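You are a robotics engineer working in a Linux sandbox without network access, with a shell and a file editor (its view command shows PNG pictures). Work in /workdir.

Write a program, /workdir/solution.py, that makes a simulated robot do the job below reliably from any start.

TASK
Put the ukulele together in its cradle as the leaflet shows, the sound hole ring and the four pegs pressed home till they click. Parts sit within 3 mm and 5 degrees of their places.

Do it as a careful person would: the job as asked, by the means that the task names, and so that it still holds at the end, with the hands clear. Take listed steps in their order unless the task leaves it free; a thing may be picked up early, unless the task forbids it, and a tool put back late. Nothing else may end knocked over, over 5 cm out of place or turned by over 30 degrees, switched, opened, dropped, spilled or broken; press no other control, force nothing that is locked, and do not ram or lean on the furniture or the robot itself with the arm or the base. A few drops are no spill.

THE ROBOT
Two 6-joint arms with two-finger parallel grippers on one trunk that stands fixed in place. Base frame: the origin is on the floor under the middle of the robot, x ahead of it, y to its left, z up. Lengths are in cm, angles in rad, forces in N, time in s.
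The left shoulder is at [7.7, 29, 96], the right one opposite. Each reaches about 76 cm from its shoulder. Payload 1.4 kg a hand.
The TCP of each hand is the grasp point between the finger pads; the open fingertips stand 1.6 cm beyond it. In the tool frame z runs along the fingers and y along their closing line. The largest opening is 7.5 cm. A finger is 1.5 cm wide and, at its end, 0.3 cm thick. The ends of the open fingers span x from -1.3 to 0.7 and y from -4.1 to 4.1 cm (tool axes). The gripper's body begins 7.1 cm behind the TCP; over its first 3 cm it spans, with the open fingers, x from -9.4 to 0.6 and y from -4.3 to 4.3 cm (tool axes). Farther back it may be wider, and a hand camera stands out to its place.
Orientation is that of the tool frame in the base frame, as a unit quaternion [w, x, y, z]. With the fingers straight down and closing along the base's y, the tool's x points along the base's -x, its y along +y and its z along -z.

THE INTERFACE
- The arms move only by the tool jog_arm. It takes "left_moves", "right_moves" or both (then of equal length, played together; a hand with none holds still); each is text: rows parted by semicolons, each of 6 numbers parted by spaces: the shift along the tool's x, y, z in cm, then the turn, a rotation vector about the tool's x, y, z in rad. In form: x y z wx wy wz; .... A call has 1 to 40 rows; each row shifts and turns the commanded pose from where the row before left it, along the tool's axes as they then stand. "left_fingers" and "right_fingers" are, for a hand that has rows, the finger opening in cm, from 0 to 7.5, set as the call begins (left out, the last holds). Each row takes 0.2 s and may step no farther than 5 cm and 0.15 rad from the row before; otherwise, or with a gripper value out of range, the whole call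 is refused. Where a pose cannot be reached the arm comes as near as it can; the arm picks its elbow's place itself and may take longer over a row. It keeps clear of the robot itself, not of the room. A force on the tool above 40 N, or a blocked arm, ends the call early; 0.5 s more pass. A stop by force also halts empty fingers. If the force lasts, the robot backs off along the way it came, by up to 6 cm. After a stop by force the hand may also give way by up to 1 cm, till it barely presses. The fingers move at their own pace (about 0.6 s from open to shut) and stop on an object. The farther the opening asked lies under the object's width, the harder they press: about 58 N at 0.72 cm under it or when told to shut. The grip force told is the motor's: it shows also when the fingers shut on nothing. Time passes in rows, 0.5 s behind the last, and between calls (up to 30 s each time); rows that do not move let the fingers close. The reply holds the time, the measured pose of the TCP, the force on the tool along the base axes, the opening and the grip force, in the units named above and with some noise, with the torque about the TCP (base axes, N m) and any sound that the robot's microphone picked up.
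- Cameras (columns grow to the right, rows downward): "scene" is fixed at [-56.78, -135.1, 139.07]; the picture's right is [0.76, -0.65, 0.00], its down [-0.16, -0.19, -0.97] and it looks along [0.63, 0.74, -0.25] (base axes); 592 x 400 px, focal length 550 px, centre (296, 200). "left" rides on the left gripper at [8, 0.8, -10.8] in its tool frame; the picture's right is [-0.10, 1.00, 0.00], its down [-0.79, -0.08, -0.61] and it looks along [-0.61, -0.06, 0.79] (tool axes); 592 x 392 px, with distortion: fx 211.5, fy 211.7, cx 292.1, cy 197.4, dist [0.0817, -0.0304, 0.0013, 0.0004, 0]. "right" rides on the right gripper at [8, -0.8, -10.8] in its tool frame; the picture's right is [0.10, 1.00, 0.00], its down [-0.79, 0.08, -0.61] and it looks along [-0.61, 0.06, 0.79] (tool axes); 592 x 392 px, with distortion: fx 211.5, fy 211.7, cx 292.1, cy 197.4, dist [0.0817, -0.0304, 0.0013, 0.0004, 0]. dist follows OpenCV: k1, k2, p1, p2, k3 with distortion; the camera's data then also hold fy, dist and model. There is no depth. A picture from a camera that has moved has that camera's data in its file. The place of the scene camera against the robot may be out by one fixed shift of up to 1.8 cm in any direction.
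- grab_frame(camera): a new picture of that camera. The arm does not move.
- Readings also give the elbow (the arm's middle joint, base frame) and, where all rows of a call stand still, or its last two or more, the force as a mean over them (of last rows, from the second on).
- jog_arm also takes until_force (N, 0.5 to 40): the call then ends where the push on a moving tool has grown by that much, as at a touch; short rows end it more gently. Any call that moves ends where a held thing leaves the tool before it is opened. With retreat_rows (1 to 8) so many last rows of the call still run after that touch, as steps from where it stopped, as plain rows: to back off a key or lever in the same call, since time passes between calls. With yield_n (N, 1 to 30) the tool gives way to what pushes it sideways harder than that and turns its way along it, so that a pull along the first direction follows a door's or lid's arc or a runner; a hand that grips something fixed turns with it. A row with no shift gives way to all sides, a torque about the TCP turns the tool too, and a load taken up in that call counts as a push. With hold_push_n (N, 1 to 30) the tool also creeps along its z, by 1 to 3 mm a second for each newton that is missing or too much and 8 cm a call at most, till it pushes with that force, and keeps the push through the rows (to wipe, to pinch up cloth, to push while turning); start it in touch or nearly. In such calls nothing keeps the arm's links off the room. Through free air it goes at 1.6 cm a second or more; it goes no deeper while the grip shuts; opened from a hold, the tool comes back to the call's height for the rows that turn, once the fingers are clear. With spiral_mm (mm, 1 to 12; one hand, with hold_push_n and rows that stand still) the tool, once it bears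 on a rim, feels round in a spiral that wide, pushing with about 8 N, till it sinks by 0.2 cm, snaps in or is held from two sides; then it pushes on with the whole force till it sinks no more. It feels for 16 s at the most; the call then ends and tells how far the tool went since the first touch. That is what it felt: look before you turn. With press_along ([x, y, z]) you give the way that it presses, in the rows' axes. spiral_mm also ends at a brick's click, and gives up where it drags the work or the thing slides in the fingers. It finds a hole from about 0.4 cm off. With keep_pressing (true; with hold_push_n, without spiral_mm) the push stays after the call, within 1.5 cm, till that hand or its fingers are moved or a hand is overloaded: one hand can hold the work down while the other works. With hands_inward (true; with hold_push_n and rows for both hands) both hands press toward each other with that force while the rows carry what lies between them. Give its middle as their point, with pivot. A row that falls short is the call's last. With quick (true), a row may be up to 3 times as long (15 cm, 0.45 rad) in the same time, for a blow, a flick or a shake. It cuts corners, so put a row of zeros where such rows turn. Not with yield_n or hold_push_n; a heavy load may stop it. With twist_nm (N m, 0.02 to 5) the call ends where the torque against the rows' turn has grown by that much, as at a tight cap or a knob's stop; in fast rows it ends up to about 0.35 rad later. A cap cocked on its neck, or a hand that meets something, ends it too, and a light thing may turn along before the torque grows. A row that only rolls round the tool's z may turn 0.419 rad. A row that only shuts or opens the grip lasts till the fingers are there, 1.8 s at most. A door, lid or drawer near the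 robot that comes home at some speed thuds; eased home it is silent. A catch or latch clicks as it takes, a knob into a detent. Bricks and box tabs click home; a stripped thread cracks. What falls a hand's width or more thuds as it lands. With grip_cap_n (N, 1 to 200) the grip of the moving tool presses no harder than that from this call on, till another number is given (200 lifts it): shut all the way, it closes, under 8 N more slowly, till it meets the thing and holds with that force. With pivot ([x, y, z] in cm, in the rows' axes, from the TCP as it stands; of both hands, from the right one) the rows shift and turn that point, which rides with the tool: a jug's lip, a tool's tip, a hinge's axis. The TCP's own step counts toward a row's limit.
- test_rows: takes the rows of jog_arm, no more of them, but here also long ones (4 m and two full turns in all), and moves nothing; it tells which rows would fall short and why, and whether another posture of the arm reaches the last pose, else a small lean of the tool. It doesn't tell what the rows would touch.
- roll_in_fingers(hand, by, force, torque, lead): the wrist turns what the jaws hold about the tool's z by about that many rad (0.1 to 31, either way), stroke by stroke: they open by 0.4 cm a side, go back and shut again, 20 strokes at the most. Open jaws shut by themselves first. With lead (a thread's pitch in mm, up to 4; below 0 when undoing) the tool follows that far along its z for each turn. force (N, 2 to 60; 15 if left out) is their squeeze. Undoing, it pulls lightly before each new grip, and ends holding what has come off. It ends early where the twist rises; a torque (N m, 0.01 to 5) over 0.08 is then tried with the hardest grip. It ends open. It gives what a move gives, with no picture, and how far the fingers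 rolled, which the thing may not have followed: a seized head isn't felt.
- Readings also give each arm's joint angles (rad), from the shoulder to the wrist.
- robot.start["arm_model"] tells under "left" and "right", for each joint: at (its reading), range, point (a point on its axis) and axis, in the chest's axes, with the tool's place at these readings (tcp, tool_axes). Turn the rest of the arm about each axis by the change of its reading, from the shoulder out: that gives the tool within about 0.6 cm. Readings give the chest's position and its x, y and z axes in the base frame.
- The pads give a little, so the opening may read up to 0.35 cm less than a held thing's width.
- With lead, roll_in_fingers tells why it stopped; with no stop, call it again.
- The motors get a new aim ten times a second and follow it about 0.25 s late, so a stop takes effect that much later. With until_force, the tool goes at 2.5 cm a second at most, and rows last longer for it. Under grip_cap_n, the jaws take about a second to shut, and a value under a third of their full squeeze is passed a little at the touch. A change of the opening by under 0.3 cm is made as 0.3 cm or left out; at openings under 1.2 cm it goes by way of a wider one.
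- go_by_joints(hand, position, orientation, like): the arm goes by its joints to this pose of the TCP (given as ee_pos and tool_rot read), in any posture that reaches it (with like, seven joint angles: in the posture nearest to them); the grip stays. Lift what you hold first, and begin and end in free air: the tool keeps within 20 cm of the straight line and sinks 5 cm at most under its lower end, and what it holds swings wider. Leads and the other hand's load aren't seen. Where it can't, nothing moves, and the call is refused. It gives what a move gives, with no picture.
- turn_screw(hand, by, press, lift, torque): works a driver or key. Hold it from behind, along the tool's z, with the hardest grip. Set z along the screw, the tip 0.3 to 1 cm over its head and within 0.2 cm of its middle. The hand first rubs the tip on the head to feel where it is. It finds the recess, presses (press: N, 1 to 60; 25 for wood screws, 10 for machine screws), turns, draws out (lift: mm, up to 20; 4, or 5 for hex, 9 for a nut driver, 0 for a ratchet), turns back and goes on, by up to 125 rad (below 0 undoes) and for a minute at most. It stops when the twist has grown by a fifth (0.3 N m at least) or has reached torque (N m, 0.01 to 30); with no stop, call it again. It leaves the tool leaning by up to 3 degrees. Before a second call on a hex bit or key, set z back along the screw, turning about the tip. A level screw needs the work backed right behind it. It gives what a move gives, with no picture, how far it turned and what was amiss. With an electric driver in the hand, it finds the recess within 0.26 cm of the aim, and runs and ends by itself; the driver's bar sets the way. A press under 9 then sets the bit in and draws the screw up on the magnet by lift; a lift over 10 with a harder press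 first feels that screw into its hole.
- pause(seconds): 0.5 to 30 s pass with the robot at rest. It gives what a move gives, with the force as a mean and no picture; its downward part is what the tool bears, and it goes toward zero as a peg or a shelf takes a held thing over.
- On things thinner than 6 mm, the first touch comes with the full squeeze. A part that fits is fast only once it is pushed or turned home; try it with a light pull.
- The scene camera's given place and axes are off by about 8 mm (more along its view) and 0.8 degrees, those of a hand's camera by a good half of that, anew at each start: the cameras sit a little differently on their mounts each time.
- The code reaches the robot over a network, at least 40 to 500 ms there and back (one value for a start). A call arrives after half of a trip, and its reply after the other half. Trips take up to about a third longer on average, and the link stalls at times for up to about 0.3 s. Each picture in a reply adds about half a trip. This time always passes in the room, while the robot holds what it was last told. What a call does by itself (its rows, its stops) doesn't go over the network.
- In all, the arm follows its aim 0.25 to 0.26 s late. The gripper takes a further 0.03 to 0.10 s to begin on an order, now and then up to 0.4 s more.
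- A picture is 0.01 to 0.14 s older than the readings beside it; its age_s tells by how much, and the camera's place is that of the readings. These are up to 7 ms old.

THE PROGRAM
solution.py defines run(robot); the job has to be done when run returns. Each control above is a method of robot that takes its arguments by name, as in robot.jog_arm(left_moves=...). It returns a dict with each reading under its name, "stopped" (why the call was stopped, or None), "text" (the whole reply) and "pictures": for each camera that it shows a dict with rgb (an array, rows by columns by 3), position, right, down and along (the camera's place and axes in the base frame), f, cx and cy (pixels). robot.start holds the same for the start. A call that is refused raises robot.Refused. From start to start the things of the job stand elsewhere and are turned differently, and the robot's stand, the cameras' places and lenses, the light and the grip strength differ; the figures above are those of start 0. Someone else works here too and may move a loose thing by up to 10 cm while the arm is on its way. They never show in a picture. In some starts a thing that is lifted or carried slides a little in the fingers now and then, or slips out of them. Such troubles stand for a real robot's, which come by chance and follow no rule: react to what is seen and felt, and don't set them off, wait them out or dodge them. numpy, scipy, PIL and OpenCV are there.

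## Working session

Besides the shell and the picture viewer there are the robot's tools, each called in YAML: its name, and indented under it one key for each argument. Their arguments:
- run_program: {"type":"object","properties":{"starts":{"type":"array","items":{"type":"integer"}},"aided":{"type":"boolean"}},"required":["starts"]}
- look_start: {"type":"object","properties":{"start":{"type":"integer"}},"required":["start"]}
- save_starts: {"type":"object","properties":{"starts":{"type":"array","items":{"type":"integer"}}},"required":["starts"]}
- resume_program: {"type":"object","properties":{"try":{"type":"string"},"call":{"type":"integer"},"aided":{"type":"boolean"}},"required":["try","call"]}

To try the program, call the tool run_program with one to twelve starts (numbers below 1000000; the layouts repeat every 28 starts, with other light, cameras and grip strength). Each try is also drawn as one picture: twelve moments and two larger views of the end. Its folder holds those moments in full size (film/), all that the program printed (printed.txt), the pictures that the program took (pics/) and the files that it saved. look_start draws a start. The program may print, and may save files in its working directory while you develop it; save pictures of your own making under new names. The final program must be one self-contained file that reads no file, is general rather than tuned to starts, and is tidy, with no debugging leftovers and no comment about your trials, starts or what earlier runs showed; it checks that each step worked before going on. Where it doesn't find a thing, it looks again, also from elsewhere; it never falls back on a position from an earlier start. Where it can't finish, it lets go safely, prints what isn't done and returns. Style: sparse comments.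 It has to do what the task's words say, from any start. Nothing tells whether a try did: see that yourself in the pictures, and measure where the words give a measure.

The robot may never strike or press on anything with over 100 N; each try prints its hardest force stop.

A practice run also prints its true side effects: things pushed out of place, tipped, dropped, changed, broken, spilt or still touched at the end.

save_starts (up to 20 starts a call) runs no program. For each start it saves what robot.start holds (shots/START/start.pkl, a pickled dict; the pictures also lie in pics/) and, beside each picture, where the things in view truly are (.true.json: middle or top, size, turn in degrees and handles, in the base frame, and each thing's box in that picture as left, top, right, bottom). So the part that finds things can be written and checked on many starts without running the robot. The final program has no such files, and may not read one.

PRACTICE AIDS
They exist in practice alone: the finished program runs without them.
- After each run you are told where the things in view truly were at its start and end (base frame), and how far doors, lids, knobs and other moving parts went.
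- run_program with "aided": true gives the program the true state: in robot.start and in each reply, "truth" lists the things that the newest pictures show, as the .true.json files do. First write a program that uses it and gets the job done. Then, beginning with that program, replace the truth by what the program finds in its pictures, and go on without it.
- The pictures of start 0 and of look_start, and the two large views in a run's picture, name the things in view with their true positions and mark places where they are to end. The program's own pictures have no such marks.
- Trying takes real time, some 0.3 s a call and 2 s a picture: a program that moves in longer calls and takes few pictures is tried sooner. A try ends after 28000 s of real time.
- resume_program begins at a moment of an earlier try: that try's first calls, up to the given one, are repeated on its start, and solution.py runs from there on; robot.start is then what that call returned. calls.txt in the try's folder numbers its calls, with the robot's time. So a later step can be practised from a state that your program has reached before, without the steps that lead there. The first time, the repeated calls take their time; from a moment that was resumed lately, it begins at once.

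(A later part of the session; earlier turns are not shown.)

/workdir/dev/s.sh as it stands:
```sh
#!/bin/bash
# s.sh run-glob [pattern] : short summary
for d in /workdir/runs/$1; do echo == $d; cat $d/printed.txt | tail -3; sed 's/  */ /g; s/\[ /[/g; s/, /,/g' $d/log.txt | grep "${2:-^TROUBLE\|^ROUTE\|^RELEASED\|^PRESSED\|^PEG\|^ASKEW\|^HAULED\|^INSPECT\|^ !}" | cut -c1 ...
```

```bash
cd /workdir/dev; ./s.sh '041_start*' '^TROUBLE\|^ROUTE\|^RELEASED\|^PRESSED\|^PEG\|^ASKEW\|^HAUL\|^ !\|^insert\|^against\|^back\|^CHECK\|^wobble\|^SQUEEZE' 190
```

```text
== /workdir/runs/041_start18
CHECKPOINT 1 done 0 call 15 pics 6 t 79
ROUTE bridge 6.71 left lean/tilt [22.50 0.00] [0.00 0.13 1.80] [-23.23 3.88 -0.49] [-11.00 17.02 0.00]
HAUL left -10.56 4.84 [2.80 20.50 0.25] 45.00
HAUL right -15.58 5.20 [1.50 -27.00 2.60] 40.00
HAULED [12.91 2.97] 6.49 [-53.72 -11.81 -74.72] T[49.9,6.4,78.0] y-96.0 t0 T[30.0,-23.7,77.2] y-96.0 t0
HAULED [12.91 2.97] 6.49 [-46.53 -11.42 -74.38] T[49.9,6.4,78.0] y-96.0 t0 T[30.0,-23.7,77.2] y-96.0 t0
CHECKPOINT 2 done 0 call 127 pics 15 t 253
CHECKPOINT 3 done 0 call 130 pics 16 t 261
ROUTE neck 0.86 left lean/tilt [-45.00 0.00] [0.00 -1.35 0.28] [-16.34 -32.23 2.21] True
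insert neck 0 True 0.29 [-0.18 -0.44 0.00] T[47.0,-19.7,79.1] y-96.0 t1 T[47.0,-19.7,79.1] y-96.0 t1
RELEASED neck False T[47.0,-19.7,78.7] y-96.0 t0 T[47.0,-19.7,78.7] y-96.0 t0
PRESSED neck [0.66 0.26 0.37] T[46.9,-19.7,78.7] y-97.0 t0 T[46.9,-19.7,78.7] y-97.0 t0
RELEASED neck False T[46.9,-19.7,78.7] y-97.0 t0 T[46.9,-19.7,78.7] y-97.0 t0
PRESSED neck [0.69 -0.68 0.68] T[46.9,-19.7,78.7] y-97.0 t0 T[46.9,-19.7,78.7] y-97.0 t0
RELEASED neck False T[46.9,-19.7,78.7] y-97.0 t0 T[46.9,-19.7,78.7] y-97.0 t0
PRESSED neck [1.42 -0.40 0.62] T[46.9,-19.7,78.7] y-97.0 t0 T[46.9,-19.7,78.7] y-97.0 t0
RELEASED neck False T[46.9,-19.7,78.7] y-97.0 t0 T[46.9,-19.7,78.7] y-97.0 t0
PRESSED neck [1.74 -0.11 1.00] T[46.9,-19.7,78.7] y-97.0 t0 T[46.9,-19.7,78.7] y-97.0 t0
RELEASED neck False T[46.9,-19.7,78.7] y-97.0 t0 T[46.9,-19.7,78.7] y-97.0 t0
PRESSED neck [1.04 -0.56 0.39] T[46.9,-19.8,78.7] y-97.0 t0 T[46.9,-19.8,78.7] y-97.0 t0
RELEASED neck False T[46.9,-19.8,78.7] y-97.0 t0 T[46.9,-19.8,78.7] y-97.0 t0
TROUBLE fill the neck is not home
PRESSED neck [1.17 -0.69 0.72] T[46.9,-19.8,78.7] y-97.0 t0 T[46.9,-19.8,78.7] y-97.0 t0
RELEASED neck False T[46.9,-19.8,78.7] y-97.0 t0 T[46.9,-19.8,78.7] y-97.0 t0
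PRESSED neck [0.81 -0.29 0.46] T[46.8,-19.8,78.7] y-97.0 t0 T[46.8,-19.8,78.7] y-97.0 t0
RELEASED neck False T[46.8,-19.8,78.7] y-97.0 t0 T[46.8,-19.8,78.7] y-97.0 t0
PRESSED neck [1.35 -0.77 0.40] T[46.8,-19.8,78.7] y-97.0 t0 T[46.8,-19.8,78.7] y-97.0 t0
RELEASED neck False T[46.8,-19.8,78.7] y-97.0 t0 T[46.8,-19.8,78.7] y-97.0 t0
PRESSED neck [0.76 -0.64 0.15] T[46.8,-19.8,78.7] y-97.0 t0 T[46.8,-19.8,78.7] y-97.0 t0
RELEASED neck True T[46.8,-19.8,78.7] y-97.0 t0 T[46.8,-19.8,78.7] y-97.0 t0
CHECKPOINT 4 done 1 call 505 pics 40 t 733
ROUTE fretboard 0.88 right lean/tilt [-30.00 0.00] [0.00 -7.89 1.74] [-17.94 11.88 1.07] True
 ! stopped in row 6 (right hand): the held thing left the tool; the commanded pose is now the measured one
TROUBLE fill the right arm was stopped: stopped in row 6 (right hand): the held thing left the tool; the commanded pose is now the measured one
ROUTE fretboard 0.67 right lean/tilt [-22.50 0.00] [0.00 -10.30 1.76] [-15.46 9.53 0.68] True
insert fretboard 0 False 0.06 [0.17 0.88 0.00] T[48.1,-12.4,80.9] y-98.0 t1 T[47.5,-19.3,78.5] y-96.0 t1
insert fretboard 1 False 0.27 [-0.22 1.15 -0.00] T[48.1,-11.5,81.3] y-96.0 t0 T[47.6,-19.2,78.7] y-95.0 t0
insert fretboard 2 False 0.25 [0.05 1.45 0.00] T[48.4,-11.1,81.3] y-95.0 t1 T[47.4,-19.1,78.7] y-96.0 t0
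insert fretboard 3 False 0.29 [0.21 0.77 0.00] T[48.4,-11.6,81.3] y-96.0 t0 T[47.4,-19.1,78.7] y-96.0 t0
insert fretboard 4 False 0.21 [-0.12 1.93 0.00] T[48.2,-10.6,81.2] y-95.0 t1 T[47.6,-18.9,78.5] y-95.0 t1
insert fretboard 5 False 0.33 [0.28 1.44 -0.00] T[48.5,-10.8,81.2] y-94.0 t1 T[47.7,-18.9,78.5] y-95.0 t1
insert fretboard 6 False 0.33 [0.07 1.52 0.00] T[48.4,-10.7,81.2] y-93.0 t1 T[47.6,-18.9,78.5] y-95.0 t1
TROUBLE fill the fretboard does not go in
ROUTE fretboard 0.50 right lean/tilt [0.00 0.00] [0.00 -12.56 1.64] [-10.46 -15.99 0.27] True
insert fretboard 0 True -0.22 [0.00 0.21 0.00] T[48.2,-12.0,80.8] y-95.0 t0 T[47.6,-18.9,78.7] y-95.0 t0
RELEASED fretboard False T[48.3,-12.1,80.8] y-96.0 t0 T[47.6,-18.9,78.7] y-96.0 t0
CHECKPOINT 5 done 2 call 1191 pics 70 t 2020
ROUTE nut 2.63 left lean/tilt [-7.50 0.00] [-0.15 0.00 2.40] [-3.50 20.42 1.27] [-15.00 -4.00 0.00]
ROUTE nut 0.00 right lean/tilt [0.00 0.00] [-0.04 0.00 2.33] [-15.14 -3.82 0.54] True
against 0.18 [0.07 0.05 -0.00] T[47.1,-22.7,81.0] y-96.0 t6 T[47.7,-18.9,78.7] y-95.0 t0
back 0.20 [0.29 -0.37 -0.00] T[47.3,-23.1,81.0] y-95.0 t9 T[47.7,-18.9,78.6] y-95.0 t0
insert nut 0 False 0.15 [-0.21 -0.75 -0.00] T[47.0,-23.5,81.0] y-96.0 t0 T[47.7,-18.9,78.6] y-95.0 t0
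against -0.26 [0.06 -0.19 -0.00] T[47.3,-23.1,80.7] y-96.0 t6 T[47.7,-19.0,78.4] y-95.0 t2
back -0.27 [0.09 -0.26 -0.00] T[47.4,-23.2,80.7] y-96.0 t8 T[47.7,-19.0,78.4] y-95.0 t2
insert nut 1 False 0.14 [0.22 -0.37 -0.00] T[47.4,-23.2,81.0] y-95.0 t1 T[47.6,-19.0,78.6] y-95.0 t1
against -0.06 [-0.21 0.13 0.00] T[47.0,-22.8,80.9] y-96.0 t6 T[47.5,-19.0,78.5] y-95.0 t0
back -0.12 [-0.13 -0.24 0.00] T[47.0,-23.1,80.8] y-95.0 t9 T[47.4,-19.1,78.6] y-95.0 t2
insert nut 2 True 0.14 [0.24 -0.14 -0.00] T[47.1,-23.2,81.1] y-95.0 t1 T[47.3,-19.2,78.7] y-96.0 t0
RELEASED nut False T[46.9,-23.1,80.8] y-96.0 t0 T[47.3,-19.2,78.7] y-96.0 t0
CHECKPOINT 6 done 3 call 1405 pics 88 t 2384
ROUTE ring 0.07 left lean/tilt [-15.00 0.00] [0.00 0.38 1.32] [-9.23 28.08 -0.04] True
insert ring 0 True 0.50 [-0.00 -0.04 0.00] T[49.6,3.3,80.8] y20.0 t1 T[47.3,-19.2,78.7] y-96.0 t0
RELEASED ring False T[49.6,3.4,80.4] y19.0 t0 T[47.3,-19.2,78.7] y-96.0 t0
 ! heard: snap
PRESSED ring [0.35 0.04 0.67] T[49.6,3.4,80.3] y19.0 t0 T[47.3,-19.2,78.7] y-96.0 t0
RELEASED ring True T[49.6,3.4,80.3] y19.0 t0 T[47.3,-19.2,78.7] y-96.0 t0
CHECKPOINT 7 done 4 call 1484 pics 95 t 2476
ROUTE bridge 0.07 left lean/tilt [-15.00 0.00] [-0.31 0.00 1.78] [-10.84 16.65 0.50] True
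insert bridge 0 True 0.07 [0.12 0.02 0.00] T[50.5,12.0,81.0] y-96.0 t2 T[47.3,-19.2,78.7] y-96.0 t0
RELEASED bridge False T[50.5,12.0,81.0] y-96.0 t0 T[47.3,-19.2,78.7] y-96.0 t0
CHECKPOINT 8 done 5 call 1538 pics 102 t 2550
ROUTE saddle 4.86 left lean/tilt [-52.50 0.00] [-0.77 0.00 2.07] [23.46 19.74 -0.04] True
TROUBLE fill the saddle lies otherwise than planned
TROUBLE fill the saddle cannot be taken
ROUTE saddle 6.17 left lean/tilt [-45.00 0.00] [-2.13 0.00 2.16] [23.54 19.05 -0.19] [-9.00 17.00 0.00]
ROUTE saddle 0.07 left lean/tilt [-15.00 0.00] [-0.25 0.00 2.28] [-9.12 17.10 0.55] True
insert saddle 0 False 0.44 [0.69 -0.11 -0.00] T[51.1,11.4,81.8] y84.0 t1 T[47.4,-19.2,78.7] y-96.0 t0
insert saddle 1 False 0.45 [1.02 -0.00 -0.00] T[51.4,11.4,81.8] y84.0 t1 T[47.4,-19.2,78.7] y-96.0 t0
insert saddle 2 True -0.01 [0.03 -0.01 -0.00] T[50.5,11.5,81.4] y84.0 t0 T[47.4,-19.2,78.7] y-95.0 t0
RELEASED saddle False T[50.4,11.6,81.4] y84.0 t0 T[47.4,-19.2,78.7] y-95.0 t0
CHECKPOINT 9 done 6 call 1746 pics 118 t 2842
ROUTE peg 0.22 right lean/tilt [-15.00 0.00] [-6.61 0.00 1.30] [-7.09 -47.51 1.70] True
TROUBLE fill the peg was missed
ROUTE peg 0.11 right lean/tilt [-15.00 0.00] [-6.61 0.00 1.30] [-3.15 -48.82 1.69] True
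TROUBLE fill the peg was missed
ROUTE peg 0.15 right lean/tilt [0.00 0.00] [-6.43 0.00 1.20] [1.48 -48.05 1.63] True
insert peg 0 0 3.07 [0.00 -0.02 -0.09] [-3.07 0.01 -0.03 1.47] T[42.7,-25.7,79.5] y-95.0 t90 T[47.7,-19.2,78.6] y-94.0 t0
wobble 1.50 3.18 [0.00 -0.02 -0.11] T[42.6,-25.8,79.6] y-94.0 t89 T[47.7,-19.3,78.7] y-94.0 t0
wobble 2.50 3.03 [-0.00 0.02 0.01] T[42.7,-25.8,79.7] y-94.0 t90 T[47.7,-19.3,78.7] y-95.0 t0
wobble 3.50 3.04 [-0.00 0.01 -0.07] T[42.7,-25.7,79.7] y-95.0 t90 T[47.7,-19.3,78.7] y-95.0 t0
wobble 1.50 3.06 [0.00 0.00 0.02] T[42.8,-25.8,79.9] y-95.0 t89 T[47.8,-19.3,78.8] y-94.0 t1
wobble 2.50 3.03 [-0.00 0.01 -0.06] T[42.9,-25.8,79.8] y-95.0 t89 T[47.9,-19.3,78.8] y-94.0 t1
wobble 3.50 3.06 [-0.00 0.04 -0.02] T[43.0,-25.7,80.0] y-95.0 t90 T[48.0,-19.3,78.9] y-94.0 t1
wobble 1.50 2.16 [-0.00 0.01 0.04] T[44.0,-25.9,80.0] y-94.0 t90 T[48.0,-19.3,79.0] y-94.0 t1
RELEASED peg False T[43.6,-25.8,79.5] y-95.0 t90 T[47.8,-19.3,78.7] y-95.0 t0
SQUEEZE 0.60 right (1,np.float64(0.0),-0.3) 6.23
 ! heard: snap
PEG True T[45.4,-25.9,79.5] y-95.0 t91 T[47.7,-19.2,78.6] y-95.0 t1
RELEASED peg True T[45.3,-25.9,79.5] y-95.0 t90 T[47.6,-19.3,78.7] y-96.0 t0
CHECKPOINT 10 done 7 call 1941 pics 138 t 3097
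ROUTE peg 0.00 right lean/tilt [0.00 0.00] [-6.43 0.00 1.20] [5.67 -47.98 1.64] True
insert peg 0 0 2.96 [0.00 0.02 -0.20] [-2.96 0.06 -0.11 1.73] T[45.6,-26.0,79.4] y-94.0 t91 T[47.8,-19.3,78.5] y-95.0 t1
wobble 1.50 2.95 [-0.00 0.00 -0.07] T[42.6,-30.0,79.7] y-95.0 t89 T[47.8,-19.4,78.7] y-94.0 t0
wobble 2.50 2.19 [0.00 -0.02 -0.06] T[45.7,-26.0,79.7] y-94.0 t90 T[47.9,-19.4,78.8] y-94.0 t0
RELEASED peg False T[45.6,-26.0,79.5] y-94.0 t90 T[47.8,-19.4,78.7] y-94.0 t0
SQUEEZE 0.30 right (1,np.float64(0.0),0) 6.24
 ! heard: snap
PEG True T[45.4,-26.0,79.4] y-95.0 t91 T[47.6,-19.3,78.6] y-95.0 t1
RELEASED peg True T[45.6,-26.0,79.6] y-95.0 t90 T[47.8,-19.3,78.7] y-95.0 t0
CHECKPOINT 11 done 8 call 2043 pics 149 t 3233
ROUTE peg 0.95 right lean/tilt [-30.00 0.00] [-5.80 0.00 1.30] [-7.01 -47.67 1.23] True
TROUBLE fill the peg was missed
== /workdir/runs/041_start4
The ukulele is put together.
CHECKPOINT 1 done 0 call 13 pics 5 t 59
HAUL left -3.79 4.69 [4.00 20.50 0.25] 45.00
HAUL right -9.93 5.20 [1.50 -27.00 2.60] 40.00
HAULED [6.87 2.20] 6.91 [-52.16 -22.02 -74.90] T[51.0,16.6,78.0] y-97.0 t0 T[30.8,-13.4,77.2] y-97.0 t0
HAULED [6.87 2.20] 6.91 [-45.38 -21.49 -74.80] T[51.0,16.6,78.0] y-97.0 t0 T[30.8,-13.4,77.2] y-97.0 t0
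CHECKPOINT 2 done 0 call 88 pics 9 t 181
CHECKPOINT 3 done 0 call 88 pics 9 t 181
ROUTE neck 0.17 left lean/tilt [-22.50 0.00] [0.00 -1.51 0.42] [-16.45 -32.03 2.28] True
insert neck 0 True 0.01 [-0.19 -0.16 -0.00] T[47.6,-9.3,78.7] y-97.0 t0 T[47.6,-9.3,78.7] y-97.0 t0
RELEASED neck True T[47.6,-9.4,78.7] y-97.0 t0 T[47.6,-9.4,78.7] y-97.0 t0
CHECKPOINT 4 done 1 call 162 pics 15 t 286
ROUTE fretboard 0.77 left lean/tilt [-22.50 0.00] [0.00 -7.20 1.76] [-17.98 11.96 1.04] True
insert fretboard 0 True -0.10 [-0.10 -0.16 -0.00] T[48.5,-2.6,80.8] y-97.0 t1 T[47.6,-9.4,78.7] y-97.0 t0
RELEASED fretboard False T[48.5,-2.6,80.8] y-97.0 t0 T[47.6,-9.4,78.7] y-97.0 t0
CHECKPOINT 5 done 2 call 214 pics 22 t 345
ROUTE nut 0.95 left lean/tilt [-45.00 0.00] [-0.66 0.00 2.31] [-3.38 20.43 1.33] True
against 0.09 [-0.08 0.24 -0.00] T[46.8,-13.2,80.9] y-97.0 t6 T[47.7,-9.4,78.6] y-97.0 t0
back 0.05 [0.74 -0.09 -0.00] T[47.7,-13.4,80.9] y-96.0 t11 T[47.7,-9.4,78.7] y-97.0 t0
insert nut 0 True 0.03 [2.06 -0.07 -0.01] T[49.0,-13.6,80.8] y-96.0 t2 T[47.7,-9.5,78.7] y-97.0 t0
RELEASED nut False T[50.7,-13.8,76.7] y-97.0 t90 T[47.7,-9.6,78.7] y-97.0 t0
CHECKPOINT 6 done 3 call 312 pics 31 t 464
ROUTE ring 0.00 left lean/tilt [0.00 0.00] [0.17 0.10 1.22] [-0.21 25.48 0.53] True
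insert ring 0 False 0.72 [0.11 0.03 0.00] T[50.6,12.9,81.1] y41.0 t1 T[47.7,-9.6,78.7] y-97.0 t0
insert ring 1 False 0.64 [-0.09 0.00 -0.00] T[50.5,13.1,81.1] y41.0 t0 T[47.7,-9.6,78.7] y-97.0 t0
insert ring 2 False 0.72 [0.09 0.00 0.00] T[50.6,13.1,81.1] y41.0 t1 T[47.7,-9.6,78.7] y-97.0 t0
insert ring 3 False 0.65 [-0.05 0.01 -0.00] T[50.4,13.1,81.1] y40.0 t0 T[47.7,-9.6,78.7] y-97.0 t0
insert ring 4 False 0.65 [0.12 -0.17 -0.00] T[50.6,12.8,81.1] y40.0 t0 T[47.7,-9.6,78.7] y-97.0 t0
insert ring 5 False 0.65 [-0.16 0.02 0.00] T[50.4,13.1,81.1] y40.0 t0 T[47.7,-9.6,78.7] y-97.0 t0
insert ring 6 False 0.68 [-0.02 -0.14 -0.00] T[50.5,12.9,81.1] y40.0 t1 T[47.7,-9.6,78.7] y-97.0 t0
TROUBLE fill the ring does not go in
ROUTE ring 0.00 left lean/tilt [0.00 0.00] [0.05 0.19 1.22] [-15.29 -0.79 0.55] True
insert ring 0 True 0.54 [0.04 -0.03 0.00] T[50.5,13.0,80.9] y-5.0 t1 T[47.7,-9.6,78.7] y-97.0 t0
RELEASED ring False T[50.5,13.0,80.4] y-5.0 t0 T[47.7,-9.6,78.7] y-97.0 t0
 ! heard: snap
PRESSED ring [0.06 0.09 0.51] T[50.5,13.0,80.3] y-5.0 t0 T[47.8,-9.6,78.7] y-97.0 t0
RELEASED ring True T[50.5,13.0,80.3] y-5.0 t0 T[47.8,-9.6,78.7] y-97.0 t0
CHECKPOINT 7 done 4 call 550 pics 51 t 754
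ROUTE bridge 0.02 left lean/tilt [-7.50 0.00] [-0.21 0.00 1.75] [-17.60 -9.74 0.53] True
insert bridge 0 True -0.01 [0.06 -0.10 -0.00] T[51.7,21.6,81.0] y-97.0 t0 T[47.8,-9.6,78.7] y-97.0 t0
RELEASED bridge False T[51.6,21.6,81.0] y-97.0 t0 T[47.8,-9.6,78.7] y-97.0 t0
CHECKPOINT 8 done 5 call 604 pics 58 t 831
ROUTE saddle 0.82 left lean/tilt [-45.00 0.00] [-0.66 0.00 2.16] [16.05 27.19 -0.28] True
insert saddle 0 False 0.33 [0.49 -0.07 0.00] T[52.5,21.0,81.8] y-97.0 t6 T[47.8,-9.6,78.7] y-97.0 t0
insert saddle 1 False 0.25 [0.56 -0.03 0.00] T[52.5,21.0,81.8] y-97.0 t3 T[47.8,-9.6,78.7] y-97.0 t0
insert saddle 2 False 0.29 [0.69 -0.07 -0.00] T[52.6,21.0,81.8] y-96.0 t6 T[47.8,-9.6,78.7] y-97.0 t0
insert saddle 3 False 0.66 [0.53 0.09 0.00] T[52.5,21.1,81.8] y-94.0 t5 T[47.8,-9.5,78.7] y-97.0 t0
insert saddle 4 False 0.57 [0.39 -0.07 0.00] T[52.3,21.2,81.8] y-93.0 t5 T[47.9,-9.5,78.7] y-97.0 t0
insert saddle 5 False 0.63 [0.61 0.06 0.00] T[52.5,21.3,81.8] y-93.0 t7 T[48.0,-9.4,78.7] y-97.0 t0
insert saddle 6 False 0.66 [0.53 -0.01 0.00] T[52.4,21.3,81.8] y-93.0 t6 T[48.0,-9.4,78.7] y-97.0 t0
TROUBLE fill the saddle does not go in
ROUTE saddle 0.67 left lean/tilt [-7.50 0.00] [-0.17 0.00 2.25] [-10.34 -7.19 0.62] True
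insert saddle 0 True -0.02 [0.17 0.04 -0.00] T[51.4,21.3,81.5] y-96.0 t0 T[48.0,-9.4,78.7] y-97.0 t0
RELEASED saddle False T[51.4,21.4,81.4] y-96.0 t0 T[48.0,-9.4,78.7] y-97.0 t0
CHECKPOINT 9 done 6 call 1050 pics 78 t 1622
ROUTE peg 0.07 right lean/tilt [-15.00 0.00] [-6.61 0.00 1.30] [-6.70 -47.87 1.60] True
insert peg 0 0 2.88 [-0.00 0.00 -0.11] [-2.88 0.05 -0.08 0.84] T[43.2,-15.7,79.6] y-96.0 t90 T[48.4,-9.4,78.7] y-95.0 t0
wobble 1.50 2.87 [-0.00 0.04 -0.10] T[43.3,-15.7,79.6] y-96.0 t89 T[48.4,-9.4,78.7] y-95.0 t0
wobble 2.50 2.87 [-0.00 0.06 -0.10] T[43.3,-15.7,79.7] y-96.0 t89 T[48.4,-9.4,78.7] y-95.0 t0
wobble 3.50 2.84 [-0.00 0.05 -0.16] T[43.6,-15.8,79.8] y-96.0 t90 T[48.6,-9.4,78.8] y-95.0 t1
wobble 1.50 2.10 [-0.00 0.03 -0.07] T[44.4,-15.7,80.2] y-96.0 t90 T[48.7,-9.4,79.1] y-95.0 t2
RELEASED peg False T[44.1,-15.7,79.5] y-96.0 t91 T[48.4,-9.3,78.7] y-96.0 t0
SQUEEZE 0.60 right (-1,np.float64(0.0),0.3) 6.34
 ! heard: snap
PEG True T[45.9,-15.9,79.5] y-96.0 t91 T[48.2,-9.3,78.6] y-96.0 t1
RELEASED peg True T[45.9,-15.9,79.5] y-96.0 t90 T[48.2,-9.3,78.7] y-96.0 t0
CHECKPOINT 10 done 7 call 1169 pics 91 t 1828
ROUTE peg 0.00 right lean/tilt [0.00 0.00] [-6.43 0.00 1.20] [-2.34 -48.00 1.63] True
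insert peg 0 0 2.83 [-0.00 0.01 -0.07] [-2.83 0.04 0.05 1.96] T[43.1,-19.9,79.7] y-96.0 t88 T[48.4,-9.4,78.7] y-95.0 t0
wobble 1.50 2.05 [-0.00 0.00 -0.07] T[46.2,-16.0,79.5] y-95.0 t90 T[48.4,-9.3,78.6] y-95.0 t0
RELEASED peg False T[46.2,-16.0,79.5] y-95.0 t90 T[48.4,-9.3,78.7] y-95.0 t0
SQUEEZE 0.30 right (-1,np.float64(0.0),0) 6.10
 ! heard: snap
PEG True T[46.1,-16.0,79.4] y-96.0 t91 T[48.4,-9.3,78.6] y-96.0 t1
RELEASED peg True T[46.1,-16.0,79.6] y-96.0 t90 T[48.4,-9.4,78.7] y-96.0 t0
CHECKPOINT 11 done 8 call 1262 pics 101 t 1988
ROUTE peg 0.07 right lean/tilt [-15.00 0.00] [-5.99 0.00 1.30] [1.85 -47.92 1.65] True
insert peg 0 0 2.95 [-0.00 0.04 -0.12] [-2.95 -0.16 -0.02 2.49] T[45.5,-15.9,79.6] y-97.0 t90 T[48.0,-9.3,78.7] y-97.0 t0
wobble 1.50 2.97 [-0.00 0.02 -0.12] T[44.7,-15.8,79.6] y-98.0 t90 T[47.3,-9.3,78.7] y-98.0 t0
wobble 2.50 3.00 [-0.00 0.01 -0.09] T[44.0,-20.0,80.0] y-98.0 t90 T[47.2,-9.3,78.9] y-98.0 t1
wobble 3.50 3.01 [0.00 0.04 -0.05] T[43.7,-19.9,80.6] y-99.0 t90 T[47.0,-9.2,79.3] y-99.0 t2
wobble 1.50 2.85 [0.00 0.04 -0.05] T[49.6,-18.7,80.7] y80.0 t88 T[46.7,-9.2,79.3] y-99.0 t2
wobble 2.50 2.73 [0.00 0.02 -0.05] T[42.7,-19.6,81.0] y-101.0 t91 T[46.3,-9.1,79.6] y-101.0 t2
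wobble 3.50 2.70 [0.00 0.03 0.02] T[48.7,-18.6,81.3] y79.0 t88 T[46.2,-9.1,79.8] y-101.0 t3
wobble 1.50 2.63 [-0.00 0.01 0.07] T[48.5,-18.6,81.4] y79.0 t87 T[46.1,-9.0,79.9] y-101.0 t3
wobble 2.50 2.00 [-0.00 0.00 0.15] T[47.7,-18.5,81.0] y78.0 t88 T[45.9,-9.0,79.7] y-102.0 t2
RELEASED peg False T[43.7,-19.8,80.2] y-98.0 t91 T[46.9,-9.2,79.2] y-98.0 t1
SQUEEZE 0.44 right (1,np.float64(-7.5),0) 5.63
 ! heard: snap
PEG True T[44.7,-15.8,79.6] y-98.0 t90 T[47.4,-9.3,78.7] y-98.0 t0
RELEASED peg True T[44.7,-15.8,79.6] y-98.0 t90 T[47.4,-9.3,78.7] y-98.0 t0
CHECKPOINT 12 done 9 call 1423 pics 118 t 2352
ROUTE peg 0.02 right lean/tilt [-7.50 0.00] [-6.09 0.00 1.27] [5.86 -48.02 1.66] True
insert peg 0 0 2.89 [-0.00 -0.00 0.02] [-2.89 0.03 0.13 1.77] T[50.0,-23.0,80.0] y81.0 t87 T[47.4,-9.3,78.8] y-98.0 t1
wobble 1.50 2.76 [-0.00 -0.02 0.12] T[49.7,-22.9,80.9] y81.0 t87 T[47.3,-9.3,79.3] y-98.0 t2
wobble 2.50 2.74 [-0.00 -0.01 -0.03] T[49.1,-22.9,80.4] y81.0 t88 T[46.9,-9.3,79.1] y-99.0 t1
wobble 3.50 2.95 [-0.00 -0.03 0.00] T[49.0,-22.8,81.0] y81.0 t90 T[46.7,-9.2,79.5] y-100.0 t3
wobble 1.50 2.92 [-0.01 -0.08 0.11] T[48.8,-22.8,81.2] y81.0 t89 T[46.6,-9.1,79.6] y-100.0 t3
wobble 2.50 2.87 [-0.00 -0.05 0.02] T[48.5,-22.7,81.2] y81.0 t89 T[46.4,-9.1,79.7] y-100.0 t3
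wobble 3.50 2.78 [-0.00 -0.04 0.09] T[48.2,-22.7,81.4] y80.0 t88 T[46.3,-9.1,79.8] y-100.0 t3
wobble 1.50 2.73 [-0.00 -0.04 0.08] T[48.0,-22.7,81.3] y80.0 t89 T[46.2,-9.1,79.8] y-101.0 t2
wobble 2.50 2.67 [-0.01 -0.07 0.17] T[47.7,-22.7,81.3] y78.0 t88 T[46.1,-9.0,79.8] y-101.0 t2
wobble 3.50 2.66 [-0.00 -0.02 0.05] T[47.4,-22.7,81.1] y78.0 t88 T[45.9,-9.0,79.7] y-102.0 t2
RELEASED peg False T[44.2,-15.7,80.1] y-98.0 t90 T[46.8,-9.2,79.2] y-98.0 t1
SQUEEZE 0.65 right (-1,np.float64(0.0),0.3) 6.04
RELEASED peg False T[44.2,-15.7,80.1] y-98.0 t90 T[46.8,-9.2,79.2] y-98.0 t1
ROUTE peg 1.25 right lean/tilt [-7.50 0.00] [-6.09 0.00 1.27] [3.52 -39.59 4.73] True
wobble 1.50 2.82 [-0.00 -0.03 0.03] T[49.2,-22.9,80.3] y80.0 t89 T[46.9,-9.2,79.1] y-99.0 t1
wobble 2.50 2.84 [-0.00 -0.04 0.15] T[49.0,-22.9,80.9] y81.0 t90 T[46.7,-9.2,79.4] y-99.0 t2
wobble 3.50 2.75 [-0.01 -0.08 0.19] T[48.3,-22.7,80.9] y80.0 t90 T[46.4,-9.1,79.5] y-100.0 t2
wobble 1.50 2.01 [-0.00 -0.03 0.12] T[47.7,-22.7,81.2] y79.0 t90 T[46.4,-9.1,79.7] y-100.0 t2
RELEASED peg False T[44.6,-15.8,79.6] y-98.0 t90 T[47.2,-9.3,78.7] y-98.0 t0
SQUEEZE 0.64 right (-1,np.float64(0.0),0.3) 5.82
 ! heard: snap
PEG True T[44.7,-15.9,79.3] y-98.0 t89 T[47.3,-9.4,78.7] y-98.0 t2
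RELEASED peg True T[44.7,-15.9,79.6] y-98.0 t90 T[47.3,-9.4,78.7] y-98.0 t0
CHECKPOINT 13 done 10 call 1671 pics 147 t 2841
ASKEW [0.07 0.16 -0.03 -0.05 0.09 -0.01] [0.08 -0.07 -0.00 0.00 -0.00 -1.27] T[47.3,-9.4,78.7] y-98.0 t0 T[47.3,-9.4,78.7] y-98.0 t0
CHECKPOINT 14 done 10 call 1673 pics 148 t 2845
CHECKPOINT 15 done 10 call 1694 pics 158 t 2876
HAUL left 4.41 4.39 [-3.50 20.50 0.25] 45.00
HAUL right 12.36 3.39 [-2.00 -45.62 0.25] 45.00
 ! stopped in row 2 (right hand): the arm was blocked; the commanded pose is now the measured one
TROUBLE finish the right arm was stopped: stopped in row 2 (right hand): the arm was blocked; the commanded pose is now the measured one
ASKEW [0.09 0.18 -0.03 0.13 -0.35 0.21] [0.11 -0.11 0.00 0.00 -0.06 -1.22] T[56.1,-9.0,78.7] y-90.0 t0 T[56.1,-9.0,78.7] y-90.0 t0
CHECKPOINT 16 done 10 call 1762 pics 161 t 2971
CHECKPOINT 17 done 10 call 1765 pics 161 t 2973
```

```bash
cd /workdir/dev; ls; wc src/*.py; cat cfg.txt; cat s.sh
```

```text
__pycache__
_all.py
b_shapes_0.bak
ba.py
build.py
cfg.txt
common.py
crop.py
e1.py
e2.py
ed.py
fing.py
fitfing.py
fitpar.py
kin1.py
l.sh
layouts.py
lg.sh
m.jpg
m.png
m2.png
mont.py
ortho.py
ov
pts.py
rep.py
rows.pkl
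run_a.py
run_c.py
run_fing.py
run_parts.py
run_rep.py
run_survey.py
s.sh
src
src_036
src_037
src_039
src_040
src_ctx6
surv.py
sv.pkl
t1.py
t10.py
t11.py
t12.py
t13.py
t14.py
t15.py
t16.py
t17.py
t18.py
t19.py
t2.py
t20.py
t21.py
t22.py
t23.py
t24.py
t25.py
t26.py
t27.py
t28.py
t29.py
t3.py
t4.py
t5.py
t6.py
t7.py
t8.py
t9.py
tab.py
views.pkl
views2.pkl
viz.py
x1.py
xlib.py
    80    253   1889 src/a_base.py
   270   1599  13068 src/b_shapes.py
   193   1459  10793 src/c_vision.py
   274   1945  14421 src/d_arm.py
   124   1009   7642 src/e_find.py
   189   1443  10240 src/f_parts.py
   209   1625  11675 src/g_space.py
   299   2116  17099 src/h_scene.py
   444   2607  22445 src/i_hands.py
   272   1278  12416 src/j_job.py
  2354  15334 121688 total
{'all':dict(also=('neck',),troubles=7)}
#!/bin/bash
# s.sh run-glob [pattern] : short summary
for d in /workdir/runs/$1; do echo == $d; cat $d/printed.txt | tail -3; sed 's/  */ /g; s/\[ /[/g; s/, /,/g' $d/log.txt | grep "${2:-^TROUBLE\|^ROUTE\|^RELEASED\|^PRESSED\|^PEG\|^ASKEW\|^HAULED\|^INSPECT\|^ !}" | cut -c1-${3:-170}; done
```

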